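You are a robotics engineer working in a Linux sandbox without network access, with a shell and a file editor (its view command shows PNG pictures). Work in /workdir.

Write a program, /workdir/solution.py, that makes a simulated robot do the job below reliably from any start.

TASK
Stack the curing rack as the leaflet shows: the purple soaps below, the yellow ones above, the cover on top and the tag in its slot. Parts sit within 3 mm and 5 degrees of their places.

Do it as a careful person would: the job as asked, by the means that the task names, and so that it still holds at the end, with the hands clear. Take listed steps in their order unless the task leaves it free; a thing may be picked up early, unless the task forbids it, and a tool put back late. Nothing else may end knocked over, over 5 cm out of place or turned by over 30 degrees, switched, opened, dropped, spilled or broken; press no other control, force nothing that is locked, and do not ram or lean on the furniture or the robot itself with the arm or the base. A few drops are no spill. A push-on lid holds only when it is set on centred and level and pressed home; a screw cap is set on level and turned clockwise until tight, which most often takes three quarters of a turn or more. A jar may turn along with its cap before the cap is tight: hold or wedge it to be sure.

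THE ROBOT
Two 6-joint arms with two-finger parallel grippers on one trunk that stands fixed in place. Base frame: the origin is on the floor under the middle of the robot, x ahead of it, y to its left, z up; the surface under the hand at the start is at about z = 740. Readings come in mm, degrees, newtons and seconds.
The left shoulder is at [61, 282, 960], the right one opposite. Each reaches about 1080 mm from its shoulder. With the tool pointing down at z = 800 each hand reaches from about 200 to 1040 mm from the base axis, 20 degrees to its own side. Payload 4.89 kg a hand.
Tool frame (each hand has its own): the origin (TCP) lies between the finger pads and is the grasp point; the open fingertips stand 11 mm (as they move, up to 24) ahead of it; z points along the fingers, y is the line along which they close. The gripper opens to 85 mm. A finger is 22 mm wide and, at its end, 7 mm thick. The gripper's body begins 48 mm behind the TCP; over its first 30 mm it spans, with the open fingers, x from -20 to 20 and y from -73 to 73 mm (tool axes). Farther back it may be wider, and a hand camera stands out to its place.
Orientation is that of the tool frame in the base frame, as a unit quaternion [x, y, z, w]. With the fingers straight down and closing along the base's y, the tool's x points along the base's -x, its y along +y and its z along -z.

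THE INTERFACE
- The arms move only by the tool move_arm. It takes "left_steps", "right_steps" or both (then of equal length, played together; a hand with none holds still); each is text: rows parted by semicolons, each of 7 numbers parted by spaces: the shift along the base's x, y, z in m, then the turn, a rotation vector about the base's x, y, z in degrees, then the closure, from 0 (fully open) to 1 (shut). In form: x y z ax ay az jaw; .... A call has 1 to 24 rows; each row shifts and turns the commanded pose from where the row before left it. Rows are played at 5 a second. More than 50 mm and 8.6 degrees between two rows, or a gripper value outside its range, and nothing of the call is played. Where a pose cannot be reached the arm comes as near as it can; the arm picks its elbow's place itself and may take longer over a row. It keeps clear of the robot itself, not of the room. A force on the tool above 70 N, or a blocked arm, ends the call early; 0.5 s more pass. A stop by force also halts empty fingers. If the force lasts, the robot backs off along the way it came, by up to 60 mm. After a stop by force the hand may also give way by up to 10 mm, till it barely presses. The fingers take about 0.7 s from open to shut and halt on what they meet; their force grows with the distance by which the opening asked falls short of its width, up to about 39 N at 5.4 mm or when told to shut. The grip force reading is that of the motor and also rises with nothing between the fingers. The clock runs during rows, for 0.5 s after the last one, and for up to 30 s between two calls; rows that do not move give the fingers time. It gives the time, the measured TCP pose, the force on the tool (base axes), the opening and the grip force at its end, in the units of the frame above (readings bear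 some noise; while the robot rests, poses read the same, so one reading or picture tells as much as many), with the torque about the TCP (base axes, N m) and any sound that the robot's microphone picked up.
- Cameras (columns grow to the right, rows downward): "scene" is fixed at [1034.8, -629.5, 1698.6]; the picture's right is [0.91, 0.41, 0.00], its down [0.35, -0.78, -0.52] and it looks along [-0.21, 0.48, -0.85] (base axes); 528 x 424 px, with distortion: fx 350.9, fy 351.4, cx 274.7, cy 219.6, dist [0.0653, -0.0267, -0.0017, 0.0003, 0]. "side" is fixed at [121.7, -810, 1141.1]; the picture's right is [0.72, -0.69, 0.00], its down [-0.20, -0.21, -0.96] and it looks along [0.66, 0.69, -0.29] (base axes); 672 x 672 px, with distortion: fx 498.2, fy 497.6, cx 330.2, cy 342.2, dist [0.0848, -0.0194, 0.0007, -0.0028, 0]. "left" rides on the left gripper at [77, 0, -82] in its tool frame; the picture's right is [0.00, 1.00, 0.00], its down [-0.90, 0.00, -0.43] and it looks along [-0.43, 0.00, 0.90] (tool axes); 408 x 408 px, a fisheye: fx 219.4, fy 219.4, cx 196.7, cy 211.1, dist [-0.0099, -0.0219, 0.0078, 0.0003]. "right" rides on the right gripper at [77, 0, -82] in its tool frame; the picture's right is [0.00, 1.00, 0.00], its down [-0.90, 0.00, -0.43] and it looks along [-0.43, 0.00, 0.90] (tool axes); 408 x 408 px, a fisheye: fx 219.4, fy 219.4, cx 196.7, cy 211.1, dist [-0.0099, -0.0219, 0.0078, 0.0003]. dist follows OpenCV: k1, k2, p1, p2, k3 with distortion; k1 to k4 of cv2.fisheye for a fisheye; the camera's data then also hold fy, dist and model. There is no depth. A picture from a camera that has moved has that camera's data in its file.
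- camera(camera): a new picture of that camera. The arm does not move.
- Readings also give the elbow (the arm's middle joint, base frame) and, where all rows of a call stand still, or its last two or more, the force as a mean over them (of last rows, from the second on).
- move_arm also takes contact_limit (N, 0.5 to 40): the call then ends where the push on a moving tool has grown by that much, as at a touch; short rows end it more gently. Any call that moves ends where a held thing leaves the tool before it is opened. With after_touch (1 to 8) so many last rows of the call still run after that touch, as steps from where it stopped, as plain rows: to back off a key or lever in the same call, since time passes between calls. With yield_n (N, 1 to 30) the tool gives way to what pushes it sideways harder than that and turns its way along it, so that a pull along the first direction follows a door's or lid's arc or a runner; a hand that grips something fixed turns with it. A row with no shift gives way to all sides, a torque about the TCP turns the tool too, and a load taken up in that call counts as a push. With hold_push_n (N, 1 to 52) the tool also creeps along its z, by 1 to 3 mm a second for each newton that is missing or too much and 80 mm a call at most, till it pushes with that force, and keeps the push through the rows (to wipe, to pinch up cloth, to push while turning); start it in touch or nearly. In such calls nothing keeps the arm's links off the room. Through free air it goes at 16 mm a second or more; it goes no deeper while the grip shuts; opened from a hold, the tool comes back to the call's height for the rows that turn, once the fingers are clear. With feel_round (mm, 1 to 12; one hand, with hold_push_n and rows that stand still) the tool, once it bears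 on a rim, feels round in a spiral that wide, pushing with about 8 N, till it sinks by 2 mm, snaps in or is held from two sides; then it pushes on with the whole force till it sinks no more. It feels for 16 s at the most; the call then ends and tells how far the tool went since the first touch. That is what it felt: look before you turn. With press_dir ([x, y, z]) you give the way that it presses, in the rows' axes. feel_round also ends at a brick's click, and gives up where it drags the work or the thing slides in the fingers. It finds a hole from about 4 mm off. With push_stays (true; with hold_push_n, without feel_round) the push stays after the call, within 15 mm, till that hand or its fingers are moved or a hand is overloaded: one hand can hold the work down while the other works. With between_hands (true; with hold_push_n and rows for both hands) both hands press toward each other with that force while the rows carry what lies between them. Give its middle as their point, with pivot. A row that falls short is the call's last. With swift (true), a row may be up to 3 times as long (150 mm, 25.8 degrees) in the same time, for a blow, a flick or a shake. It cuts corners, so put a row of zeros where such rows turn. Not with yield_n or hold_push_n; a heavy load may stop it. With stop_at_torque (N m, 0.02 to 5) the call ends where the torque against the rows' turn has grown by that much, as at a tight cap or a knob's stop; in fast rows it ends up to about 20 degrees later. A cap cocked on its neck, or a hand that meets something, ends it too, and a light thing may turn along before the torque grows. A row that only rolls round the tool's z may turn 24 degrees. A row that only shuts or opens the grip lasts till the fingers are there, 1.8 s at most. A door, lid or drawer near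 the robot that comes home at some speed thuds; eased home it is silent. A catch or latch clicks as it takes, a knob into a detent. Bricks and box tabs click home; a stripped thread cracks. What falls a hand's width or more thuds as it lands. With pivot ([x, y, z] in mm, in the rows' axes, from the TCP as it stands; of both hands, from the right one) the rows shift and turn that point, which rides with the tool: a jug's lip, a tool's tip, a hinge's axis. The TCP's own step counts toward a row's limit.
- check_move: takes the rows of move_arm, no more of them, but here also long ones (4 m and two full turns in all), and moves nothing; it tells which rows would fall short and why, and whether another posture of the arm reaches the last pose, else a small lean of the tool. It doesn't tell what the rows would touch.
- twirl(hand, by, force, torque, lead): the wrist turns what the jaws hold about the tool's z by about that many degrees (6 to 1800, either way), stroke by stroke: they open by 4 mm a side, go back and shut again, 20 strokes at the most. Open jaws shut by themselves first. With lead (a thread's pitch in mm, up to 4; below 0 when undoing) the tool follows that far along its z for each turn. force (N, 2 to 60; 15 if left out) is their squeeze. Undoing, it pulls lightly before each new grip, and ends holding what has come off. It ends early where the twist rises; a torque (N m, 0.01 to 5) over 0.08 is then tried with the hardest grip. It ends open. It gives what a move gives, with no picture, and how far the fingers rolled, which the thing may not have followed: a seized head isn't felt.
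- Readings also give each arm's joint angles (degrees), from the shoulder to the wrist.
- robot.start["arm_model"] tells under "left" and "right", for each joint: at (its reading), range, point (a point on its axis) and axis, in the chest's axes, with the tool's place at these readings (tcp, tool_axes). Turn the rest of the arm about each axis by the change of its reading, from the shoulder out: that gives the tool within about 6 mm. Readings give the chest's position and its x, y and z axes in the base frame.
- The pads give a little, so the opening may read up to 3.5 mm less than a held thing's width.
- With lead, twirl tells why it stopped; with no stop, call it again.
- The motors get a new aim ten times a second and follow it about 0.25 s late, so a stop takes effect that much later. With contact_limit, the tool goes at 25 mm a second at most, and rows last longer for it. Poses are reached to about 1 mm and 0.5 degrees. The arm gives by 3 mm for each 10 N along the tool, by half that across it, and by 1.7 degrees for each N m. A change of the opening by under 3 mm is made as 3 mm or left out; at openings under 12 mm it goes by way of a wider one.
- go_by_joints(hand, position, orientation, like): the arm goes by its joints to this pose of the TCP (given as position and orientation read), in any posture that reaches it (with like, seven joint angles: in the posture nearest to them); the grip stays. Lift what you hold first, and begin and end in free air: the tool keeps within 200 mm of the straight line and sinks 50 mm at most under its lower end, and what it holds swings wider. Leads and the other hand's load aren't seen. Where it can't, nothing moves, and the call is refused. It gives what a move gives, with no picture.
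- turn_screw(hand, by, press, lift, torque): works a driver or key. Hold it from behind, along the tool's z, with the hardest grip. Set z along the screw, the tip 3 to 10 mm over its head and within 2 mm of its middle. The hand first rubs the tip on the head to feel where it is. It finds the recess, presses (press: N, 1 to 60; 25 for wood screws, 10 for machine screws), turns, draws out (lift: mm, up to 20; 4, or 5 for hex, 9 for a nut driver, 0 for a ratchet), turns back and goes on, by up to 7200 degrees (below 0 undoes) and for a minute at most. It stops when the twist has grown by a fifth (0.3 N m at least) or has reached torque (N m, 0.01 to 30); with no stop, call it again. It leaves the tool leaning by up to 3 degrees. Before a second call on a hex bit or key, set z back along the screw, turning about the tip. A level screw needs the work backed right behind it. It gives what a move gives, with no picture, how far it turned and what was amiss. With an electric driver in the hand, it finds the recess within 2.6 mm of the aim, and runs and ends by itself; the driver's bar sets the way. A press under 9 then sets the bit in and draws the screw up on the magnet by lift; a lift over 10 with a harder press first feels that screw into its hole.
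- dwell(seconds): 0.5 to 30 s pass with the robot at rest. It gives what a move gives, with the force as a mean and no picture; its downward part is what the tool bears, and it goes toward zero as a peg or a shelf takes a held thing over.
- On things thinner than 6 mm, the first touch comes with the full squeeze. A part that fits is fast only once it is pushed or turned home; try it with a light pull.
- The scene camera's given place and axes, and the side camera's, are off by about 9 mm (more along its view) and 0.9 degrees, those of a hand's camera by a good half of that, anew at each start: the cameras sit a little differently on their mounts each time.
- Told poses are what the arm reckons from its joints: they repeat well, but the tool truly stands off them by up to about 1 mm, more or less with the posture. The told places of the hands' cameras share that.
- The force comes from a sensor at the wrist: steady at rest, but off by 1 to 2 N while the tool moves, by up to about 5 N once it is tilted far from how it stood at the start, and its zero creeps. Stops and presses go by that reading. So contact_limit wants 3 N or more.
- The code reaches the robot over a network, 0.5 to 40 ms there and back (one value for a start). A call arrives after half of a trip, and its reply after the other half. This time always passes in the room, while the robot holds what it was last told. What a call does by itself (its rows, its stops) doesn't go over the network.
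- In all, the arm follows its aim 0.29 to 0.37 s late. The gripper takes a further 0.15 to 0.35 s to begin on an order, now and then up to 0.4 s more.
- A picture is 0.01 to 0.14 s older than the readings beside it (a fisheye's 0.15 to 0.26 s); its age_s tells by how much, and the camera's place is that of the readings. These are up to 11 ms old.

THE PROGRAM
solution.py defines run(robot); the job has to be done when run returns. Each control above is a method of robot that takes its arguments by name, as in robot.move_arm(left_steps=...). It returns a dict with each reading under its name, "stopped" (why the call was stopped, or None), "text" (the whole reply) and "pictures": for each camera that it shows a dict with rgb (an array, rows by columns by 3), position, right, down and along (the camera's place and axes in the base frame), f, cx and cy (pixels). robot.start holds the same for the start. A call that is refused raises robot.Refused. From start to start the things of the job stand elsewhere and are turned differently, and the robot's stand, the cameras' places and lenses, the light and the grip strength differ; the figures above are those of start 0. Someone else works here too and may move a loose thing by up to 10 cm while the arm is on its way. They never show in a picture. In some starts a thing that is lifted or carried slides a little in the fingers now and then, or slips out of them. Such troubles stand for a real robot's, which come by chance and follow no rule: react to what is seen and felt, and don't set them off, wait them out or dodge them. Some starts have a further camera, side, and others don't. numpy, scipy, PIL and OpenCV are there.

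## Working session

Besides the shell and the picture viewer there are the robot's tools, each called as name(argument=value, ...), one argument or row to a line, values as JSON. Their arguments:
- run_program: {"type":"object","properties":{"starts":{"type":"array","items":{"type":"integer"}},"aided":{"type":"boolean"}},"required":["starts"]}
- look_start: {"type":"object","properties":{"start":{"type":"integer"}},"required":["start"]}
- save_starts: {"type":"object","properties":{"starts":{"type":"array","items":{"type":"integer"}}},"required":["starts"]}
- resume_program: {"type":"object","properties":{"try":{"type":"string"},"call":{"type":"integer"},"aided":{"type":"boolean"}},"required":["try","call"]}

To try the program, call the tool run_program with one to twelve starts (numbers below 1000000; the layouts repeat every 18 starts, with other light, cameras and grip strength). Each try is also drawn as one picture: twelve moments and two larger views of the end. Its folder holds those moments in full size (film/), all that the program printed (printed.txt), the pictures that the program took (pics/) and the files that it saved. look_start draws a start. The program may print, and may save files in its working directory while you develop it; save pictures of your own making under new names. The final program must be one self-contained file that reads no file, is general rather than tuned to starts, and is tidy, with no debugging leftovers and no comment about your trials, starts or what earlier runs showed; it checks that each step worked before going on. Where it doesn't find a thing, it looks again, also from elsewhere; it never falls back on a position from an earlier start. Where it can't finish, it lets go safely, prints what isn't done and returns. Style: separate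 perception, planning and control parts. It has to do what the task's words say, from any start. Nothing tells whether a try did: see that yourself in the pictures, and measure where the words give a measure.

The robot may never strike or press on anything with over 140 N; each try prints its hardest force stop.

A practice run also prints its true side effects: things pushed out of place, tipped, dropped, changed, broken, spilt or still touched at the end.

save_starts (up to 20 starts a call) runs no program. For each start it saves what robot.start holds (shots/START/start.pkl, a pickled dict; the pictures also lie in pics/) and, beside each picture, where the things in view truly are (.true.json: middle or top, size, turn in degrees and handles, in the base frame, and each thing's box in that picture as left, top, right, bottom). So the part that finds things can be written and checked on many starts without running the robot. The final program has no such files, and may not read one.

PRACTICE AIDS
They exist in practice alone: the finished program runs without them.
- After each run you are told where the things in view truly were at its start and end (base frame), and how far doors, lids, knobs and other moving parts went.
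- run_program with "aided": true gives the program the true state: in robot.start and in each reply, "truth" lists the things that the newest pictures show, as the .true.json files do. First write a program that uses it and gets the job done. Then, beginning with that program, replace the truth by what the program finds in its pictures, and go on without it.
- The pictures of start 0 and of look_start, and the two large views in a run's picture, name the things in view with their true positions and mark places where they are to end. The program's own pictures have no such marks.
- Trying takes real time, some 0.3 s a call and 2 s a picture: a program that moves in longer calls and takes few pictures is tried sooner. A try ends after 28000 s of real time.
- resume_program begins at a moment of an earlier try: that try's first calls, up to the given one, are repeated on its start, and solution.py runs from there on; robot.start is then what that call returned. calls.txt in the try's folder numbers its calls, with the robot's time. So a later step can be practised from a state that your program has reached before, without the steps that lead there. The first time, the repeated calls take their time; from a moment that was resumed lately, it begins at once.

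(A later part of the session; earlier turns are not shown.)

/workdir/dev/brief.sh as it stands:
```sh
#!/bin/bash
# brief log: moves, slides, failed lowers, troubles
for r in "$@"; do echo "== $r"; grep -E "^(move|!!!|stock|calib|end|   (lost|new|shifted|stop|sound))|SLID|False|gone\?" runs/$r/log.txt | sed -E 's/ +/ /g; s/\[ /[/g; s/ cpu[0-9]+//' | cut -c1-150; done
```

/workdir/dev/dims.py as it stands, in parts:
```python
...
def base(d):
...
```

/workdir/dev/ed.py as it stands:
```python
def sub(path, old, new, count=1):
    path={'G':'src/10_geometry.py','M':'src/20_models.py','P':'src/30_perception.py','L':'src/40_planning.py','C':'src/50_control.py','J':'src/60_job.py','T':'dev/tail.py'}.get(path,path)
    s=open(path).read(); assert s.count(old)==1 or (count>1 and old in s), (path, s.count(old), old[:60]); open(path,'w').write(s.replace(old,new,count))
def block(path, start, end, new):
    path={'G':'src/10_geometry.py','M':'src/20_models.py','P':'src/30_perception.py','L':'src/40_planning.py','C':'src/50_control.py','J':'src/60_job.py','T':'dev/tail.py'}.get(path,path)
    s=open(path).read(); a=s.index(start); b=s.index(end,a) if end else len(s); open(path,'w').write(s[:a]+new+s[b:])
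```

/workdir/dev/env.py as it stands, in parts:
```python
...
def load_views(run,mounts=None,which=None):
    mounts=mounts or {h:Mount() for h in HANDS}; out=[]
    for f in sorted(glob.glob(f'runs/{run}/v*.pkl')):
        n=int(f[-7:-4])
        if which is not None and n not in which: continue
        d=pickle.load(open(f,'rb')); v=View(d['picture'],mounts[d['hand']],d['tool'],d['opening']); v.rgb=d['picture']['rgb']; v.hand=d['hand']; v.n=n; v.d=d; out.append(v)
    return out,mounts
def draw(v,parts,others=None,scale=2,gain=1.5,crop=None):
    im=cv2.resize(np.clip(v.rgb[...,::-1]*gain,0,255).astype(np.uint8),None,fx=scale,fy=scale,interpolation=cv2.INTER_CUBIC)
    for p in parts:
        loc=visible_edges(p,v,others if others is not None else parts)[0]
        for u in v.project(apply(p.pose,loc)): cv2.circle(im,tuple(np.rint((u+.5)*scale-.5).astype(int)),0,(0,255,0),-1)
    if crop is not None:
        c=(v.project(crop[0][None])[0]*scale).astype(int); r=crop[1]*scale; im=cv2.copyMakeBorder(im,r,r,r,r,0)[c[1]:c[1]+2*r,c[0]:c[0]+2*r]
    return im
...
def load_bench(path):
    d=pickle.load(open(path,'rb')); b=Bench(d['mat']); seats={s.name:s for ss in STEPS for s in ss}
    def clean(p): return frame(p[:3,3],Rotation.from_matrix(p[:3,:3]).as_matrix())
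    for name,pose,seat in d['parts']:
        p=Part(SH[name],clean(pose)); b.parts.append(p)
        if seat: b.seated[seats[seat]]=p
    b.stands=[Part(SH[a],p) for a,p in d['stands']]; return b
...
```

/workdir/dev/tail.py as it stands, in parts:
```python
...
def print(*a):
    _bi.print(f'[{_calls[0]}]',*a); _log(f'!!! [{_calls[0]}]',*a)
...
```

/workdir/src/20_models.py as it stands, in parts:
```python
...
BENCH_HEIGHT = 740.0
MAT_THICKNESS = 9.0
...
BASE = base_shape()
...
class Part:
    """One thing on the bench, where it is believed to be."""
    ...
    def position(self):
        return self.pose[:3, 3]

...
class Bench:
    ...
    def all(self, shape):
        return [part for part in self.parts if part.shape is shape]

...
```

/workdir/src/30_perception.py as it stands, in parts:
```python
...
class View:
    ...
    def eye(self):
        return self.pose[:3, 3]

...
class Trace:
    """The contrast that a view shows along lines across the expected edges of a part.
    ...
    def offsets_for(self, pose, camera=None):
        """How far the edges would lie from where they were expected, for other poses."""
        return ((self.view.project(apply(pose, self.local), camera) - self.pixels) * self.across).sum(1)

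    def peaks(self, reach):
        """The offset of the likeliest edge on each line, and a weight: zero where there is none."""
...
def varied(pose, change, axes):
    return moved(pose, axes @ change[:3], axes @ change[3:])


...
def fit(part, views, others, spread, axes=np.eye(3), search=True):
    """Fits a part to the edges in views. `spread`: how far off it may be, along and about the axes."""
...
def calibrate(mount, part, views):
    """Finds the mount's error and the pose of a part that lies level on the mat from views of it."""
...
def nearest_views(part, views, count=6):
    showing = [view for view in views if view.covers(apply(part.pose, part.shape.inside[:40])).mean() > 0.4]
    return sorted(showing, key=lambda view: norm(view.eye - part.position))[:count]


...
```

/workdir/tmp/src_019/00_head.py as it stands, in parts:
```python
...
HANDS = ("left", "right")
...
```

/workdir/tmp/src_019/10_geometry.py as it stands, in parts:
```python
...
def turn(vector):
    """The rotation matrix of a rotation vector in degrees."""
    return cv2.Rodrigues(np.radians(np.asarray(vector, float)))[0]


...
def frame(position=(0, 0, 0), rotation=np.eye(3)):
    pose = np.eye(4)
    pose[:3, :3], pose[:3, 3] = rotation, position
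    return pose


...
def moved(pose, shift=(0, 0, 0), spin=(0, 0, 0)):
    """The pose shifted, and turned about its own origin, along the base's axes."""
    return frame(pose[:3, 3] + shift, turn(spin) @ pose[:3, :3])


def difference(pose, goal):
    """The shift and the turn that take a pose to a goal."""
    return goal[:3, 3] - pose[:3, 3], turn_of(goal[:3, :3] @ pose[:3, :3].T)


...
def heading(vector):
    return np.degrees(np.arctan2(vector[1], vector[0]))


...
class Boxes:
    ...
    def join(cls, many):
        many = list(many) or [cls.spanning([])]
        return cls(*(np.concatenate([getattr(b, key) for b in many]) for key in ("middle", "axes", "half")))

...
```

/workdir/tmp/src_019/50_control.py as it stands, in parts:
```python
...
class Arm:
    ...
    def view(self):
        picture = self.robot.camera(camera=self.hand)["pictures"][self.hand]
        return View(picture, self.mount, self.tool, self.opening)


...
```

```bash
cd /workdir; dev/brief.sh 020_start18 | sed -n '1,200p' | grep -v "^move.*post" | cut -c1-130; grep -E "^review" runs/020_start*/log.txt | cut -c1-330
```

```text
== 020_start18
calibrated 0.87 10 [-1.66 1.15 -3.03 -0.4 -0.23 0.16]
calibrated 0.51 10 [-2.58 1.48 -11.94 -0.42 0.11 0.32]
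stock [57] v0-23 lacking {} stands 9
calibrated 0.49 10 [-1.92 3.12 -13.02 -0.13 -0.05 0.3 ]
stock [103] v24-43 lacking {} stands 9
calibrated 0.51 9 [-3.88 2.59 -10.43 -0.1 0.47 0.47]
stock [145] v44-61 lacking {} stands 9
move [145] t460 tag [667. -57. 769.] tag left 2.0 [-0. -0. -1.] [-0. 0. -1.]
 lower [0. 0. 0.] False at [-0.57 0.36 14.97] [-0.4 1.2 0.8] w 2.0
move [172] t537 purple soap [766. 301. 778.] purple soap 4 left 26.0 [-0. -0. -1.] [-0. 0. -1.]
move [194] t584 purple soap [765. 241. 778.] purple soap 2 left 26.0 [0.26 0. -0.97] [0.25 -0. -0.97]
move [215] t630 purple soap [628. 297. 759.] purple soap 3 left 80.0 [0.79 0.45 -0.42] [-0.01 -0.57 -0.82]
!!! [221] Trouble: the purple soap is not where it was.
 gone? v87 tag [738. -58. 784.] n875 l0.32
stock [254] v80-93 lacking {} stands 9
 shifted post [670. -208. 792.] [-1. 0.1 3.4]
 shifted post [669. -318. 792.] [-1.3 0.3 3. ]
move [254] t703 purple soap [628. 297. 759.] purple soap 3 left 80.0 [0.79 0.45 -0.42] [-0.01 -0.57 -0.82]
move [278] t770 purple soap [771. 177. 762.] None left 80.0 [0.23 -0.36 -0.91] [-0.46 -0.78 -0.42]
 v101 hand purple soap: e0.87 c0.76 n163 SLID [-0.84 -0. -0.54] [0. 0.78 -0. ]
move [294] t816 purple soap [768. 151. 778.] purple soap 1 left 26.0 [0.22 -0.13 -0.97] [0.25 -0. -0.97]
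move [402] t1067 tray [931. 231. 749.] tray left 25.5 [0. 0. -1.] [-0. 0. -1.]
move [427] t1136 yellow soap [662. -463. 758.] None left 58.0 [0.32 -0.64 -0.7 ] [-0.36 -0.61 -0.71]
!!! [431] Trouble: the yellow soap is not where it was.
stock [460] v135-146 lacking {} stands 9
move [460] t1205 yellow soap [663. -462. 758.] None left 58.0 [0.33 -0.65 -0.69] [-0.36 -0.61 -0.71]
!!! [465] Trouble: no yellow soap can be brought to its place.
stock [498] v148-161 lacking {} stands 9
 shifted yellow soap [666. -467. 758.] [-3.3 3.2 0.6]
 shifted post [670. -263. 792.] [-1.7 0.8 3.3]
move [498] t1285 yellow soap [662. -464. 759.] None left 58.0 [0.32 -0.64 -0.7 ] [-0.36 -0.61 -0.71]
!!! [506] Trouble: the yellow soap is not where it was.
stock [537] v164-175 lacking {} stands 9
 shifted yellow soap [665. -466. 759.] [-1.2 3. -0.6]
move [537] t1367 yellow soap [664. -463. 758.] None left 58.0 [0.33 -0.64 -0.7 ] [-0.36 -0.61 -0.71]
move [542] t1386 yellow soap [666. -466. 758.] None left 58.0 [0.32 -0.64 -0.7 ] [-0.36 -0.61 -0.71]
!!! [547] Trouble: the yellow soap is not where it was.
stock [581] v179-192 lacking {} stands 9
 shifted yellow soap [666. -466. 759.] [-4.1 2.2 -0. ]
 shifted post [669. -318. 792.] [-1.8 0.8 2.5]
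move [581] t1460 yellow soap [662. -464. 758.] None left 58.0 [0.32 -0.64 -0.7 ] [-0.36 -0.61 -0.71]
!!! [589] Trouble: the yellow soap is not where it was.
stock [619] v195-206 lacking {} stands 9
 shifted yellow soap [664. -466. 759.] [-0.4 3.3 -0.5]
move [619] t1540 yellow soap [664. -463. 758.] None left 58.0 [0.33 -0.64 -0.7 ] [-0.36 -0.61 -0.71]
move [624] t1564 yellow soap [666. -466. 758.] None left 58.0 [0.33 -0.64 -0.7 ] [-0.36 -0.61 -0.71]
!!! [629] Trouble: the yellow soap is not where it was.
!!! [633] Not done: yellow soap 1, yellow soap 2, yellow soap 3, yellow soap 4, upper post 1, upper post 2, upper post 3, upper po
end 633 1581
runs/020_start18/log.txt:review v80 [] tg e0.53 c0.32 n604 1.0/0.9 | p4 e0.76 c0.79 n1041 1.6/0.8 | p2 e0.72 c0.87 n1084 1.6/0.4
runs/020_start18/log.txt:review v127 [] tg e0.56 c0.68 n225 1.6/0.6 | p4 e0.86 c0.89 n362 1.7/0.8 | p2 e0.76 c0.94 n364 1.6/1.1 | p3 e0.82 c0.91 n361 1.7/0.4 | p1 e0.81 c0.92 n371 2.6/1.0 | l3 e0.87 c0.94 n272 0.9/0.5 | l4 e0.66 c0.95 n261 3.3/0.9 | l1 e0.77 c0.79 n241 1.8/0.6 | l2 e0.70 c0.79 n235 2.7/0.5
runs/020_start18/log.txt:review v135 [] 
runs/020_start18/log.txt:review v148 [] 
runs/020_start18/log.txt:review v164 [] 
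runs/020_start18/log.txt:review v179 [] 
runs/020_start18/log.txt:review v195 [] 
runs/020_start20/log.txt:review v68 [] tg e0.57 c0.39 n231 1.3/0.6 | p4 e0.86 c0.90 n388 0.7/0.6 | p3 e0.84 c0.88 n383 0.8/0.6 | p2 e0.83 c0.94 n383 1.1/0.6 | p1 e0.82 c0.96 n376 1.4/0.6 | l4 e0.68 c0.94 n287 0.9/0.5 | l3 e0.79 c0.92 n278 1.2/0.7 | l2 e0.67 c0.87 n241 1.8/0.4 | l1 e0.78 c0.76 n239 1.4/0.4
runs/020_start20/log.txt:review v115 [] y4 e0.83 c0.79 n366 2.1/0.5 | y3 e0.76 c0.82 n358 2.0/1.0 | y2 e0.73 c0.86 n372 1.4/1.2 | y1 e0.80 c0.77 n374 1.7/1.3 | u1 e0.74 c0.96 n288 1.3/0.7 | u2 e0.71 c0.97 n132 0.8/0.4 | u4 e0.64 c0.91 n143 0.6/0.1 | u3 e0.62 c0.90 n165 1.3/0.8
runs/020_start20/log.txt:review v122 [] tg e0.48 c0.22 n229 0.7/0.7 | cr e0.64 c0.98 n1415 0.5/0.3
runs/020_start23/log.txt:review v72 [] tg e0.61 c0.25 n624 0.9/0.8 | p4 e0.83 c0.77 n911 1.2/0.3 | p2 e0.71 c0.79 n1213 0.6/0.6 | p3 e0.78 c0.83 n1069 1.1/0.5 | p1 e0.76 c0.78 n1103 0.4/0.6 | l4 e0.78 c0.91 n644 2.2/0.5 | l3 e0.76 c0.87 n728 1.1/0.4
runs/020_start23/log.txt:review v95 [] tg e0.58 c0.44 n600 2.1/0.3 | p4 e0.82 c0.73 n1193 0.4/1.2 | p2 e0.73 c0.86 n911 0.7/0.5 | p3 e0.78 c0.88 n1006 1.0/0.9 | p1 e0.79 c0.79 n1096 1.2/0.6 | l4 e0.84 c0.93 n750 0.9/0.3 | l3 e0.74 c0.88 n673 1.3/0.5 | l1 e0.69 c0.90 n671 0.7/0.6
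runs/020_start23/log.txt:review v111 [] tg e0.62 c0.22 n638 0.5/0.4 | p4 e0.83 c0.78 n909 0.3/0.7 | p2 e0.74 c0.79 n1207 0.9/0.6 | p3 e0.77 c0.83 n1069 0.9/0.5 | p1 e0.75 c0.77 n1118 0.3/0.8 | l4 e0.77 c0.92 n655 1.8/0.5 | l3 e0.77 c0.89 n727 0.8/0.2 | l1 e0.67 c0.86 n648 0.6/0.2
runs/020_start23/log.txt:review v129 [] tg e0.60 c0.45 n599 2.1/0.7 | p4 e0.79 c0.73 n1187 0.5/1.6 | p2 e0.74 c0.85 n906 0.8/0.1 | p3 e0.75 c0.86 n1076 0.7/1.3 | p1 e0.80 c0.78 n1086 1.2/0.8 | l4 e0.84 c0.93 n742 0.9/0.3 | l3 e0.71 c0.84 n746 1.5/0.5 | l1 e0.67 c0.91 n667 0.9/0.6
runs/020_start23/log.txt:review v145 [] tg e0.54 c0.27 n635 0.6/1.2 | p4 e0.83 c0.77 n886 0.6/0.6 | p2 e0.72 c0.79 n1212 0.8/0.8 | p3 e0.73 c0.82 n1085 0.9/0.2 | p1 e0.71 c0.80 n1106 0.7/0.3 | l4 e0.81 c0.92 n639 2.5/0.2 | l3 e0.77 c0.89 n731 1.0/0.3 | l1 e0.62 c0.85 n643 0.6/0.5
runs/020_start23/log.txt:review v163 [] tg e0.60 c0.46 n603 2.0/0.6 | p4 e0.81 c0.74 n1189 0.6/1.2 | p2 e0.74 c0.86 n910 0.8/0.1 | p3 e0.78 c0.86 n1018 0.5/1.4 | p1 e0.84 c0.78 n1095 1.1/0.8 | l4 e0.85 c0.93 n756 1.1/0.4 | l3 e0.74 c0.88 n679 1.2/0.4 | l1 e0.70 c0.92 n673 0.7/0.7
runs/020_start24/log.txt:review v50 [] tg e0.57 c0.40 n540 1.7/0.4 | p4 e0.79 c0.82 n994 1.4/0.6 | p2 e0.80 c0.92 n1089 1.1/0.5 | p3 e0.83 c0.91 n1002 0.9/0.5
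runs/020_start24/log.txt:review v64 [] tg e0.63 c0.46 n621 1.1/0.4 | p4 e0.87 c0.81 n1018 0.8/1.0 | p2 e0.81 c0.88 n1113 0.8/0.7 | p3 e0.84 c0.91 n1180 0.9/0.4
runs/020_start24/log.txt:review v76 [] tg e0.60 c0.39 n578 1.2/0.4 | p4 e0.81 c0.82 n996 1.2/0.5 | p2 e0.84 c0.92 n1104 1.0/0.6 | p3 e0.83 c0.91 n997 1.1/0.5
runs/020_start24/log.txt:review v90 [] tg e0.66 c0.45 n627 1.5/0.7 | p4 e0.89 c0.81 n1018 1.1/1.1 | p2 e0.82 c0.88 n1075 0.6/0.6 | p3 e0.81 c0.91 n1193 0.6/0.5
runs/020_start24/log.txt:review v102 [] tg e0.56 c0.41 n561 0.6/0.8 | p4 e0.80 c0.82 n1010 1.1/0.5 | p2 e0.80 c0.92 n1105 0.9/0.8 | p3 e0.84 c0.91 n997 1.0/0.6
runs/020_start37/log.txt:review v73 [] tg e0.74 c0.64 n224 2.1/0.5 | p4 e0.88 c0.83 n367 1.7/0.5 | p1 e0.88 c0.89 n372 1.9/0.7 | p2 e0.93 c0.90 n365 1.7/1.0 | p3 e0.85 c0.88 n374 2.0/0.3 | l3 e0.82 c0.94 n288 0.4/0.4 | l4 e0.83 c0.96 n264 1.6/0.2 | l2 e0.80 c0.80 n242 1.6/0.7 | l1 e0.76 c0.79 n241 1.3/0.7
runs/020_start37/log.txt:review v92 [] y1 e0.70 c0.80 n787 1.2/0.4 | y2 e0.70 c0.78 n997 1.3/1.2
runs/020_start37/log.txt:review v139 [] y1 e0.88 c0.80 n357 1.6/0.5 | y2 e0.81 c0.81 n351 1.6/1.1 | y3 e0.86 c0.84 n353 2.1/0.4 | y4 e0.86 c0.81 n364 1.4/0.5 | u4 e0.81 c0.92 n280 1.7/0.1 | u3 e0.86 c0.97 n283 0.4/0.4 | u2 e0.75 c0.93 n187 1.7/0.4 | u1 e0.78 c0.96 n199 0.3/0.3
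runs/020_start37/log.txt:review v141 [] y1 e0.77 c0.79 n958 1.1/0.5 | y2 e0.76 c0.79 n1006 1.1/1.2 | y3 e0.76 c0.80 n867 1.6/0.5 | y4 e0.69 c0.78 n885 1.5/1.0 | u4 e0.82 c0.92 n605 0.9/0.4 | u3 e0.76 c0.91 n846 1.5/0.7 | u2 e0.71 c0.93 n646 0.8/0.4 | u1 e0.75 c0.93 n477 1.5/0.7
runs/020_start37/log.txt:review v153 [] y1 e0.86 c0.80 n358 1.1/0.7 | y2 e0.79 c0.82 n347 1.5/1.3 | y3 e0.78 c0.84 n353 1.9/0.7 | y4 e0.77 c0.80 n313 1.5/1.1 | u4 e0.80 c0.92 n282 1.1/0.4 | u3 e0.94 c0.99 n141 1.0/0.2 | u2 e0.72 c0.92 n177 1.6/0.1 | u1 e0.76 c0.96 n110 0.6/0.4
runs/020_start37/log.txt:review v155 [] y1 e0.74 c0.80 n942 0.9/0.5 | y2 e0.76 c0.79 n827 0.7/0.9 | y3 e0.76 c0.82 n944 1.2/0.8 | y4 e0.76 c0.80 n848 0.6/0.3 | u4 e0.66 c0.77 n678 0.9/0.4 | u3 e0.76 c0.87 n676 2.2/1.0 | u2 e0.66 c0.83 n728 1.1/0.2 | u1 e0.74 c0.94 n557 2.5/1.0
runs/020_start37/log.txt:review v169 [] y1 e0.88 c0.80 n358 1.1/0.6 | y2 e0.76 c0.82 n347 1.4/1.3 | y3 e0.75 c0.84 n354 1.7/0.8 | y4 e0.75 c0.79 n312 1.8/0.4 | u4 e0.86 c0.92 n282 1.5/0.2 | u3 e0.92 c0.99 n141 1.0/0.2 | u2 e0.72 c0.92 n174 2.0/0.5 | u1 e0.79 c0.95 n108 0.6/0.4
runs/020_start37/log.txt:review v171 [] y1 e0.77 c0.79 n959 0.9/0.7 | y2 e0.78 c0.80 n1032 0.7/1.2 | y3 e0.75 c0.81 n883 1.5/0.4 | y4 e0.76 c0.79 n907 1.3/0.5 | u4 e0.81 c0.92 n605 0.8/0.0 | u3 e0.75 c0.91 n847 1.3/1.0 | u2 e0.75 c0.93 n643 0.9/0.3 | u1 e0.80 c0.93 n468 1.7/1.0
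runs/020_start37/log.txt:review v183 [] y1 e0.88 c0.80 n358 1.1/0.7 | y2 e0.77 c0.82 n346 1.6/1.2 | y3 e0.77 c0.85 n355 1.9/0.8 | y4 e0.77 c0.80 n315 2.1/0.5 | u4 e0.78 c0.93 n282 0.9/0.4 | u3 e0.93 c0.99 n134 0.7/0.2 | u2 e0.71 c0.90 n174 1.3/0.3 | u1 e0.76 c0.96 n103 0.6/0.3
runs/020_start37/log.txt:review v185 [] y1 e0.74 c0.80 n919 1.0/0.7 | y2 e0.81 c0.79 n826 0.8/0.8 | y3 e0.84 c0.82 n899 1.3/0.5 | y4 e0.75 c0.79 n846 1.0/0.4 | u4 e0.73 c0.79 n679 0.8/0.3 | u3 e0.79 c0.87 n665 2.2/0.9 | u2 e0.69 c0.82 n728 1.0/0.2 | u1 e0.67 c0.94 n556 2.5/1.0
runs/020_start37/log.txt:review v199 [] y1 e0.88 c0.80 n357 1.1/0.8 | y2 e0.79 c0.83 n345 1.6/1.3 | y3 e0.79 c0.85 n354 1.8/0.7 | y4 e0.75 c0.78 n310 1.8/0.3 | u4 e0.84 c0.92 n281 1.5/0.2 | u3 e0.94 c0.99 n139 0.9/0.2 | u2 e0.75 c0.92 n173 1.8/0.2 | u1 e0.75 c0.95 n110 0.5/0.5
runs/020_start37/log.txt:review v201 [] y1 e0.78 c0.80 n946 1.0/0.5 | y2 e0.77 c0.78 n1000 1.0/1.0 | y3 e0.75 c0.82 n874 1.5/0.7 | y4 e0.73 c0.79 n878 1.6/0.7 | u4 e0.85 c0.92 n603 0.9/0.2 | u3 e0.75 c0.91 n845 1.3/0.8 | u2 e0.74 c0.93 n642 0.9/0.3 | u1 e0.79 c0.94 n469 1.6/0.7
runs/020_start37/log.txt:review v213 [] y1 e0.87 c0.80 n358 1.1/0.7 | y2 e0.78 c0.82 n344 1.7/1.2 | y3 e0.75 c0.83 n354 1.7/1.0 | y4 e0.80 c0.79 n304 1.9/0.3 | u4 e0.83 c0.93 n281 1.3/0.2 | u3 e0.93 c0.99 n134 1.0/0.2 | u2 e0.74 c0.91 n175 1.7/0.6 | u1 e0.76 c0.96 n99 0.6/0.2
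runs/020_start39/log.txt:review v72 [] tg e0.60 c0.75 n225 1.7/0.6 | p4 e0.91 c0.91 n369 0.8/0.4 | p3 e0.88 c0.91 n362 1.1/0.7 | p1 e0.87 c0.95 n367 1.3/0.3 | p2 e0.88 c0.95 n366 1.3/0.5 | l3 e0.83 c0.95 n287 0.5/0.3 | l4 e0.92 c0.95 n278 0.8/0.3 | l2 e0.82 c0.78 n239 1.2/0.5 | l1 e0.81 c0.80 n245 0.4/0.5
runs/020_start39/log.txt:review v74 [] tg e0.60 c0.27 n521 1.0/1.0 | p4 e0.76 c0.79 n1090 1.4/0.4 | p3 e0.76 c0.91 n889 1.1/0.7 | p1 e0.75 c0.92 n1047 0.6/0.6 | p2 e0.79 c0.91 n985 1.1/0.3 | l3 e0.73 c0.89 n833 1.1/0.4 | l4 e0.76 c0.90 n708 0.9/0.3 | l2 e0.80 c0.91 n540 1.8/0.7 | l1 e0.78 c0.87 n572 1.7/1.0
runs/020_start39/log.txt:review v88 [] tg e0.58 c0.78 n227 1.5/0.3 | p4 e0.89 c0.91 n382 0.5/0.5 | p3 e0.85 c0.93 n366 0.7/0.9 | p1 e0.88 c0.95 n378 0.9/0.6 | p2 e0.93 c0.95 n369 0.8/0.8 | l3 e0.85 c0.95 n217 0.9/0.3 | l4 e0.80 c0.96 n287 1.0/0.4 | l2 e0.81 c0.82 n252 0.7/0.7 | l1 e0.84 c0.80 n255 1.0/0.6
runs/020_start39/log.txt:review v90 [] tg e0.57 c0.45 n647 1.2/0.7 | p4 e0.83 c0.82 n1069 0.9/1.1 | p3 e0.74 c0.91 n1154 1.1/0.9 | p1 e0.84 c0.92 n789 1.2/0.9 | p2 e0.80 c0.92 n1128 0.9/0.3 | l3 e0.78 c0.85 n783 1.9/0.2 | l4 e0.83 c0.87 n824 1.1/0.5 | l2 e0.82 c0.87 n707 0.7/0.6 | l1 e0.74 c0.90 n640 2.4/0.2
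runs/020_start39/log.txt:review v102 [] tg e0.60 c0.78 n227 1.5/0.4 | p4 e0.92 c0.91 n376 0.6/0.7 | p3 e0.87 c0.91 n367 0.8/1.1 | p1 e0.86 c0.93 n373 1.2/0.5 | p2 e0.90 c0.92 n366 1.0/0.8 | l3 e0.90 c0.96 n215 0.7/0.3 | l4 e0.80 c0.95 n287 0.8/0.2 | l2 e0.83 c0.81 n250 0.8/0.6 | l1 e0.83 c0.80 n252 0.8/0.5
runs/020_start39/log.txt:review v104 [] tg e0.53 c0.35 n621 1.9/1.7 | p4 e0.80 c0.80 n1113 1.1/0.1 | p3 e0.79 c0.91 n882 0.8/0.5 | p1 e0.75 c0.92 n1043 0.8/0.6 | p2 e0.76 c0.91 n977 0.9/0.3 | l3 e0.76 c0.89 n835 1.0/0.3 | l4 e0.78 c0.91 n707 1.0/0.3 | l2 e0.82 c0.86 n602 1.5/0.5 | l1 e0.77 c0.88 n572 1.2/0.5
runs/020_start39/log.txt:review v118 [] tg e0.61 c0.78 n227 1.5/0.4 | p4 e0.93 c0.91 n376 0.7/0.8 | p3 e0.89 c0.94 n366 0.6/0.5 | p1 e0.87 c0.95 n378 1.0/0.6 | p2 e0.90 c0.95 n364 1.0/0.8 | l3 e0.88 c0.95 n216 0.9/0.2 | l4 e0.83 c0.95 n286 0.8/0.3 | l2 e0.80 c0.82 n244 1.0/0.6 | l1 e0.83 c0.80 n252 1.0/0.5
runs/020_start39/log.txt:review v120 [] tg e0.65 c0.44 n650 1.5/1.8 | p4 e0.86 c0.82 n1070 0.9/1.1 | p3 e0.75 c0.92 n1154 1.2/0.7 | p1 e0.81 c0.92 n774 1.4/0.5 | p2 e0.80 c0.92 n1131 0.9/0.7 | l3 e0.82 c0.85 n779 1.7/0.2 | l4 e0.85 c0.88 n823 0.9/0.4 | l2 e0.82 c0.87 n690 0.8/0.5 | l1 e0.74 c0.92 n576 2.1/0.2
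runs/020_start39/log.txt:review v132 [] tg e0.59 c0.78 n227 1.2/0.5 | p4 e0.91 c0.91 n381 0.6/0.5 | p3 e0.87 c0.93 n372 0.7/0.5 | p1 e0.86 c0.96 n377 1.1/0.7 | p2 e0.90 c0.96 n364 0.7/0.8 | l3 e0.86 c0.96 n215 1.1/0.3 | l4 e0.83 c0.95 n286 0.8/0.3 | l2 e0.79 c0.81 n248 0.6/0.6 | l1 e0.85 c0.80 n251 1.2/0.5
runs/020_start39/log.txt:review v134 [] tg e0.62 c0.30 n520 0.9/0.7 | p4 e0.74 c0.80 n1105 1.2/0.4 | p3 e0.75 c0.91 n879 0.8/0.7 | p1 e0.77 c0.93 n1020 0.8/0.6 | p2 e0.76 c0.91 n972 0.9/0.3 | l3 e0.67 c0.89 n821 1.3/0.7 | l4 e0.79 c0.91 n701 0.9/0.4 | l2 e0.79 c0.86 n596 1.6/0.2 | l1 e0.78 c0.87 n506 2.2/0.5
runs/020_start39/log.txt:review v148 [] tg e0.59 c0.79 n225 1.5/0.4 | p4 e0.93 c0.92 n376 0.7/0.8 | p3 e0.89 c0.94 n373 0.6/0.6 | p1 e0.87 c0.95 n373 1.3/0.6 | p2 e0.92 c0.95 n364 0.9/0.8 | l3 e0.93 c0.95 n213 1.1/0.3 | l4 e0.83 c0.96 n286 0.8/0.2 | l2 e0.78 c0.82 n240 1.0/0.4 | l1 e0.84 c0.79 n245 1.4/0.4
```

```bash
cd /workdir && cat > dev/t16.py <<'EOF'
exec(open('dev/env.py').read())
run='020_start18'
V,M=load_views(run,which=range(0,24)); b=load_bench(f'runs/{run}/b000_after.pkl'); base=b.all(BASE)[0]
own=nearest_views(base,[v for v in V if v.hand=='right'],10); print([v.n for v in own])
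p=Part(BASE,base.pose); print(calibrate(M['right'],p,own),M['right'].error,difference(base.pose,p.pose))
ims=[]
for v in own:
    f=fit(Part(BASE,p.pose),[v],[],(0.01,)*6,search=False); g_=fit(Part(BASE,p.pose),[v],[],(4,4,4,1,1,1)); print(v.n,round(f.share,2),round(g_.share,2),*difference(p.pose,g_.pose),v.d['picture'].get('age_s'))
    ims.append(draw(v,[p],scale=2,crop=(p.position,130)))
cv2.imwrite('tmp/a.png',np.vstack([np.hstack(ims[:3]),np.hstack(ims[3:6])]))
EOF
python3 dev/t16.py
```

```text
[20, 18, 22, 21, 19, 23, 6, 9, 7, 8]
0.5635782128319442 [ -2.69   1.89 -12.58  -0.39   0.1    0.31] (array([-0.27, -0.3 , -0.62]), array([ 0.05, -0.03, -0.14]))
20 0.77 0.81 [-0.04  0.15 -0.84] [-0.01  0.02  0.02] 0.225
18 0.72 0.76 [-0.27 -0.25 -1.01] [-0.04 -0.05 -0.01] 0.211
22 0.65 0.73 [ 0.11  0.81 -0.86] [0.06 0.03 0.03] 0.222
21 0.77 0.81 [ 0.22  0.12 -1.02] [ 0.04 -0.03  0.03] 0.206
19 0.7 0.75 [-0.27 -0.24 -0.82] [-0.03  0.03 -0.03] 0.221
23 0.71 0.73 [-0.04  0.05 -0.46] [ 0.09 -0.02 -0.06] 0.192
6 0.68 0.72 [ 0.37  0.19 -0.85] [-0.02 -0.07 -0.02] 0.218
9 0.89 0.89 [ 0.2  -0.15 -0.32] [0.05 0.03 0.02] 0.201
7 0.85 0.86 [-0.15 -0.42  0.  ] [-0.   -0.08 -0.  ] 0.222
8 0.88 0.88 [-0.18 -0.1  -0.05] [-0.03 -0.06  0.05] 0.197
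```

View /workdir/tmp/a.png

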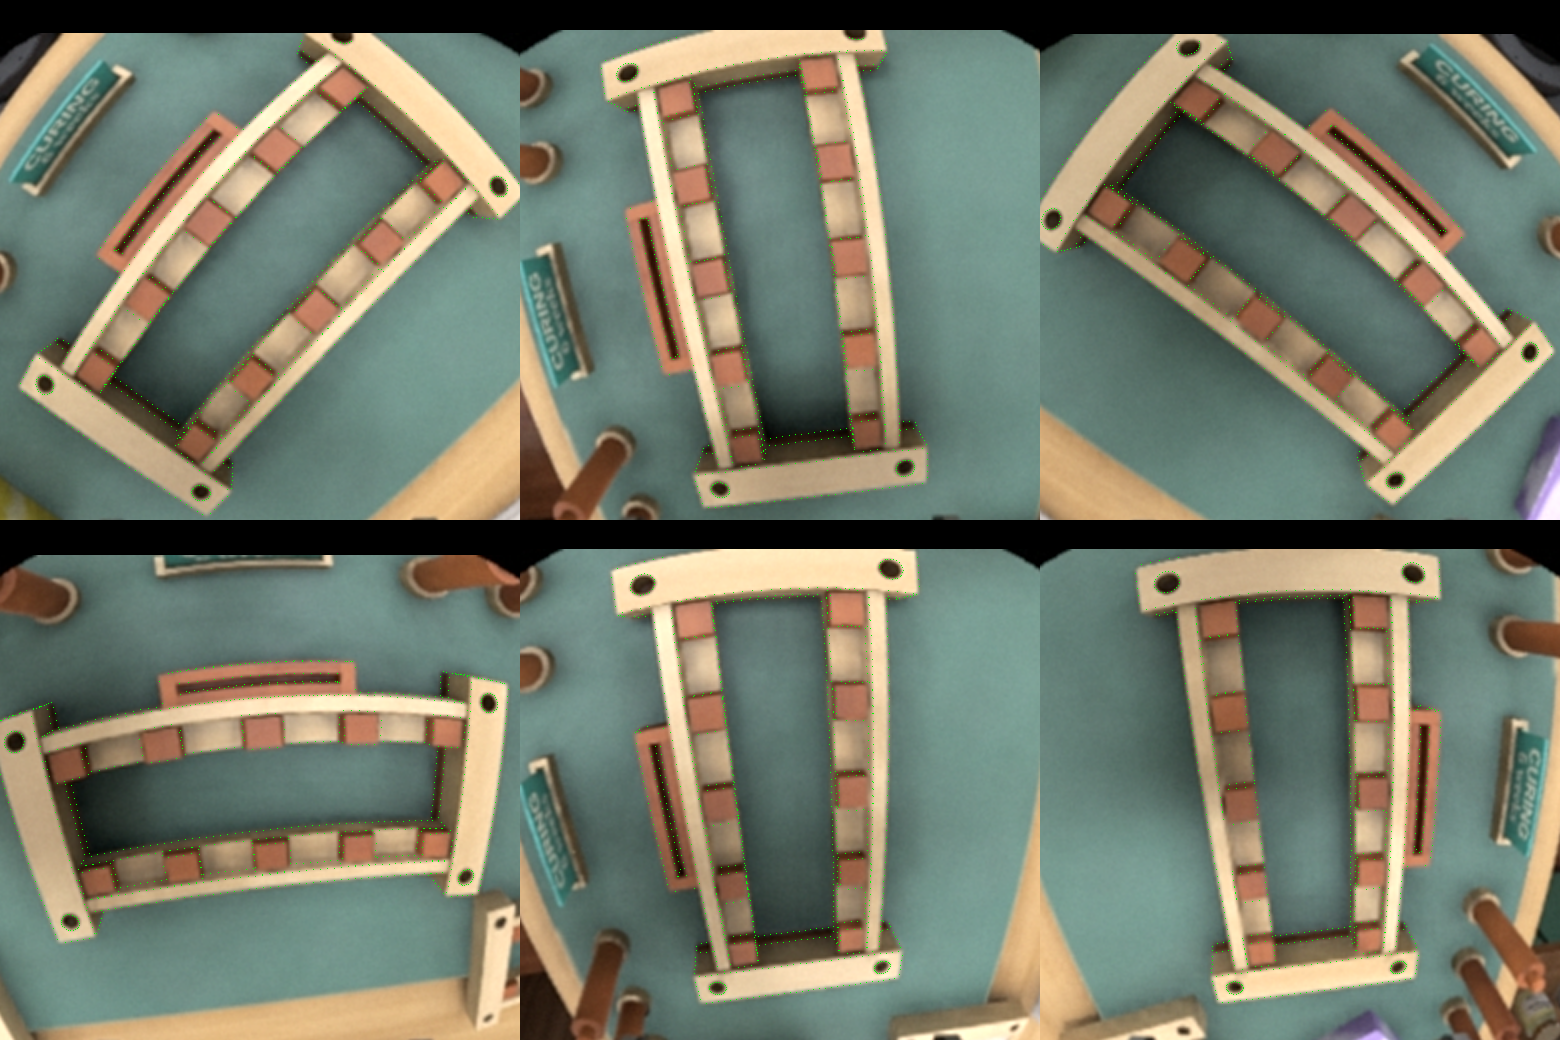

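```bash
cd /workdir && python3 - <<'EOF'
exec(open('dev/ed.py').read())
block('P','def calibrate(mount','def colour_shown','''def calibrate(mount, part, views):
    """Finds the mount's error and the pose of a part that lies level on the mat from views of it.

    Returns the share of the part's edges that the views then bear out.
    """
    level_ = frame((*part.position[:2], BENCH_HEIGHT + MAT_THICKNESS), turn(heading(part.pose[:3, 0]) * Z))
    spread, values = np.array([5, 5, 9, 0.5, 0.5, 0.5, 30, 30, 0.8, 0.15, 0.15, 5]), np.zeros(12)

    def misses(guess):
        camera, pose = mount.pose(guess[:6]), varied(level_, guess[6:], np.eye(3))
        return np.concatenate([trace.offsets_for(pose, trace.view.told @ camera) for trace in traces]) - seen

    mount.error, part.pose = values[:6], level_
    for doubt in ((6, 6, 8, 0.7, 0.7, 2), (3, 3, 3, 0.4, 0.4, 1), (1, 1, 1, 0.2, 0.2, 0.3)):
        traces = [Trace(Part(part.shape, fit(part, [view], [], doubt).pose), view, [], 3) for view in views]
        seen, weight = (np.concatenate(v) for v in zip(*(trace.peaks(1.5) for trace in traces)))
        worth = np.concatenate([trace.worth for trace in traces])
        for tolerance in (10.0, 5.0, 3.0, 2.0, 1.5, 1.5):
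            miss = misses(values)
            slopes = np.column_stack([misses(values + step) - miss for step in 0.01 * np.eye(12)]) / 0.01
            trust = worth * weight / (1 + (miss / tolerance) ** 2) ** 2
            values = values - np.linalg.solve(slopes.T * trust @ slopes + np.diag(spread ** -2),
                                              slopes.T @ (trust * miss) + values / spread ** 2)
        mount.error, part.pose = values[:6], varied(level_, values[6:], np.eye(3))
    return np.mean((np.abs(misses(values)) < 1.0) & (weight > 0.1))


''')
EOF
cat > dev/t16.py <<'EOF'
exec(open('dev/env.py').read())
for run in ['020_start18','020_start37','020_start23','019_start22','019_start29']:
  V,M=load_views(run,which=range(0,24)); b=load_bench(sorted(glob.glob(f'runs/{run}/b*_after.pkl'))[0]); base=b.all(BASE)[0]
  for h in HANDS:
    own=nearest_views(base,[v for v in V if v.hand==h],10); t=time.time()
    p=Part(BASE,moved(base.pose,(3,-3,0),(0,0,2))); print(run,h,round(calibrate(M[h],p,own),2),M[h].error,*difference(base.pose,p.pose),round(time.time()-t))
  print(''.join(l for l in open(f'runs/{run}/log.txt').readlines()[:2]))
EOF
python3 dev/t16.py
```

```text
020_start18 left 0.87 [-1.69  1.15 -3.11 -0.4  -0.23  0.16] [-0.    0.04 -0.22] [0.01 0.03 0.07] 2
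020_start18 right 0.85 [ -2.51   2.46 -13.38  -0.32   0.09   0.29] [-0.42  0.04 -0.7 ] [ 0.02 -0.01 -0.11] 2
calibrated 0.87 10 [-1.66  1.15 -3.03 -0.4  -0.23  0.16]
calibrated 0.51 10 [ -2.58   1.48 -11.94  -0.42   0.11   0.32]

020_start37 left 0.85 [ 9.    0.26  7.63 -0.31  0.23 -0.3 ] [-0.12  0.17 -0.32] [-0.01  0.02 -0.03] 2
020_start37 right 0.86 [-1.18  3.2   2.61  0.31 -0.33  0.89] [ 0.46  0.09 -0.94] [ 0.04 -0.   -0.08] 2
calibrated 0.82 10 [ 9.03  0.31  7.44 -0.31  0.21 -0.31]
calibrated 0.86 9 [-1.19  3.15  2.57  0.29 -0.32  0.89]

020_start23 left 0.85 [ 3.44  5.56 -4.07 -0.13  0.43  0.18] [ 0.65 -0.61 -0.32] [0.01 0.   0.1 ] 2
020_start23 right 0.86 [-2.9  -2.64 -9.84 -0.45  0.12  0.23] [-0.29  0.15 -0.3 ] [ 0.02 -0.   -0.06] 2
calibrated 0.83 10 [ 3.55  5.57 -3.86 -0.1   0.41  0.17]
calibrated 0.84 10 [-2.9  -2.59 -9.53 -0.42  0.12  0.24]

019_start22 left 0.82 [-5.31  2.91  1.8  -0.28  0.77  0.38] [-0.22  0.59 -0.43] [-0.04  0.02  0.06] 2
019_start22 right 0.86 [ 6.86 -2.83  1.   -0.65 -0.36  0.17] [ 0.08 -0.26 -0.19] [-0.01 -0.02  0.01] 2
calibrated 0.82 10 [-5.17  2.99  1.8  -0.27  0.75  0.36]
calibrated 0.86 10 [ 6.83 -2.8   1.04 -0.64 -0.35  0.17]

019_start29 left 0.88 [ 5.76 -3.42 -5.13 -0.08  0.5  -0.18] [-0.01 -0.02 -0.13] [-0.   -0.03  0.01] 2
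019_start29 right 0.89 [-1.12  5.49 -8.68 -0.05  0.02  0.56] [ 0.7   0.09 -0.53] [ 0.04 -0.01 -0.14] 2
calibrated 0.87 10 [ 5.78 -3.42 -5.03 -0.07  0.5  -0.18]
calibrated 0.84 9 [-1.07  5.25 -8.5  -0.09  0.01  0.54]
```

```bash
cd /workdir && grep -B9 -m1 "base is not where" runs/020_start23/log.txt | cut -c1-150; grep -B3 "base is not where" runs/020_start23/log.txt | grep "base:" | cut -c1-120; echo; grep -B4 -m1 "is not where" runs/020_start37/log.txt | cut -c1-150;  grep -A4 -m1 "is not where" runs/020_start37/log.txt | cut -c1-150|tail -3; grep -B3 "soap is not where" runs/020_start18/log.txt | grep " v" | head -5 | cut -c1-150; head -5 runs/020_start20/log.txt | cut -c1-200; cat runs/020_start20/calls.txt | head -5
```

```text
     v66 hand post: e0.83 c0.87 n83 
     v66 base: e0.79 c0.72 n365 [ 0.37  0.46 -0.02] [-0.   -0.    0.07]
   lower [0. 0. 0.] True at [0.62 0.03 0.37] [ 0.5 -0.2  0.8] w 19.6
     v67 post: e0.79 c0.95 n132 [-0.01 -0.14  0.31] [-0.04  0.17  0.  ]
move [260] t771 post [ 729. -215.  795.] lower post 2 right 20.0 [ 0.25 -0.07 -0.97] [ 0.26  0.   -0.97] cpu5
     v68 post: e0.83 c0.98 n137 [ 0.07  0.24 -0.02] [-0.01 -0.   -0.  ]
     v69 post: e0.88 c0.99 n142 [ 0.12 -0.11 -0.03] [ 0.01 -0.02  0.  ]
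     v70 hand post: e0.86 c0.86 n100 
     v70 base: e0.87 c0.12 n427 [-1.07  0.42 -0.  ] [ 0.   0.  -0.1]
!!! [274] Trouble: the base is not where it was.
     v70 base: e0.87 c0.12 n427 [-1.07  0.42 -0.  ] [ 0.   0.  -0.1]
     v93 base: e0.83 c0.14 n375 [-1.35  0.58  0.02] [ 0.    0.   -0.05]
     v109 base: e0.90 c0.14 n407 [ 0.11 -0.09  0.  ] [0.   0.   0.06]
     v127 base: e0.91 c0.15 n420 [-0.5   0.52  0.  ] [0.   0.   0.13]
     v143 base: e0.89 c0.13 n418 [ 0.03  0.26 -0.  ] [0.   0.   0.07]
     v161 base: e0.89 c0.19 n424 [-0.97  0.27  0.01] [0.   0.   0.17]
     v177 base: e0.89 c0.19 n431 [-0.15  0.23  0.02] [-0.   0.   0.2]

   lower [0. 0. 0.] True at [-0.24  0.59 -0.48] [-0.4  1.7  4. ] w 80.0
     v90 yellow soap: e0.76 c0.80 n143 [ 0.7   0.24 -0.72] [ 1.16  0.41 -0.15]
move [357] t919 yellow soap [ 721. -439.  762.] yellow soap 4 right 80.0 [ 0.28  0.65 -0.71] [-0.    0.71 -0.71] cpu1
     v91 yellow soap: e0.48 c0.85 n197 [ 0.   -1.01 -0.07] [-0.    0.   -0.43]
!!! [360] Trouble: the yellow soap is not where it was.
stock [395] v92-105 lacking {} stands 9
move [395] t989 yellow soap [ 802. -313.  762.] yellow soap 3 right 80.0 [-0.07  0.82 -0.57] [-0.    0.57 -0.82] cpu1
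     v106 yellow soap: e0.92 c0.76 n173 [ 0.14 -1.15 -0.11] [ 0.01  0.   -0.07]
     v78 purple soap: e0.81 c0.94 n197 [ 0.38  0.61 -0.07] [-0.02 -0.02  0.98]
     v79 purple soap: e0.48 c0.92 n197 [0.44 0.66 0.19] [ 0.    0.02 -0.26]
     v133 tray: e0.86 c0.91 n682 [0.45 0.22 0.46] [-0.03 -0.48  0.01]
     v134 yellow soap: e0.49 c0.78 n186 [ 2.83 -2.99  0.13] [ 0.02  0.   -1.61]
     v162 yellow soap: e0.67 c0.80 n186 [ 2.51 -2.41  0.16] [-0.   -0.01 -1.17]
!!! [3] Trouble: the left arm was stopped on its way: it fell short.
calibrated 0.84 10 [-0.62  1.42  0.24  0.17  0.32 -0.23]
stock [43] v0-19 lacking {} stands 9
move [43] t122 tag [497. 383. 769.] tag left 2.0 [-0. -0. -1.] [-0.  0. -1.] cpu0
     v20 tag: e0.87 c0.95 n78 [0.41 0.39 0.  ] [-0.    0.    0.85]
1 6.6 s move_arm
2 7.6 s move_arm
3 12.4 s move_arm
4 16.6 s move_arm
5 16.6 s camera
```

```bash
cd /workdir && cat dev/show.py; python3 dev/show.py 3 85 020_start37:91:yellow 020_start18:79:purple 020_start22:95:yellow 2>&1 | tail -1; python3 dev/show.py 3 85 020_start37:91:yellow 020_start18:79:purple 019_start22:95:yellow
```

```text
# show.py scale radius run:n:name ...   (red = prior, green = fitted)
exec(open('dev/env.py').read())
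sc=float(sys.argv[1]); r=int(sys.argv[2]); ims=[]
for a in sys.argv[3:]:
    run,n,name=a.split(':'); v,p0,p1,oth,d=load_sight(run,int(n),name)
    g_=min(2.5,130/np.median(v.rgb.max(2)))
    im=cv2.resize(np.clip(v.rgb[...,::-1]*g_,0,255).astype(np.uint8),None,fx=sc,fy=sc,interpolation=cv2.INTER_CUBIC)
    for p,col in ((p0,(0,0,255)),(p1,(0,255,0))):
        loc=visible_edges(p,v,oth)[0]
        for u in v.project(apply(p.pose,loc)): cv2.circle(im,tuple(np.rint((u+.5)*sc-.5).astype(int)),int(sc>=3),col,-1)
    if r:
        c=(v.project(p1.position[None])[0]*sc).astype(int); R=int(r*sc); im=cv2.copyMakeBorder(im,R,R,R,R,0)[c[1]:c[1]+2*R,c[0]:c[0]+2*R].copy()
    cv2.putText(im,a[4:],(4,14),0,.45,(0,255,255),1); ims.append(im)
cv2.imwrite('tmp/a.png',g.sheet(ims,min(len(ims),max(1,1400//ims[0].shape[1]))))
IndexError: list index out of range
```

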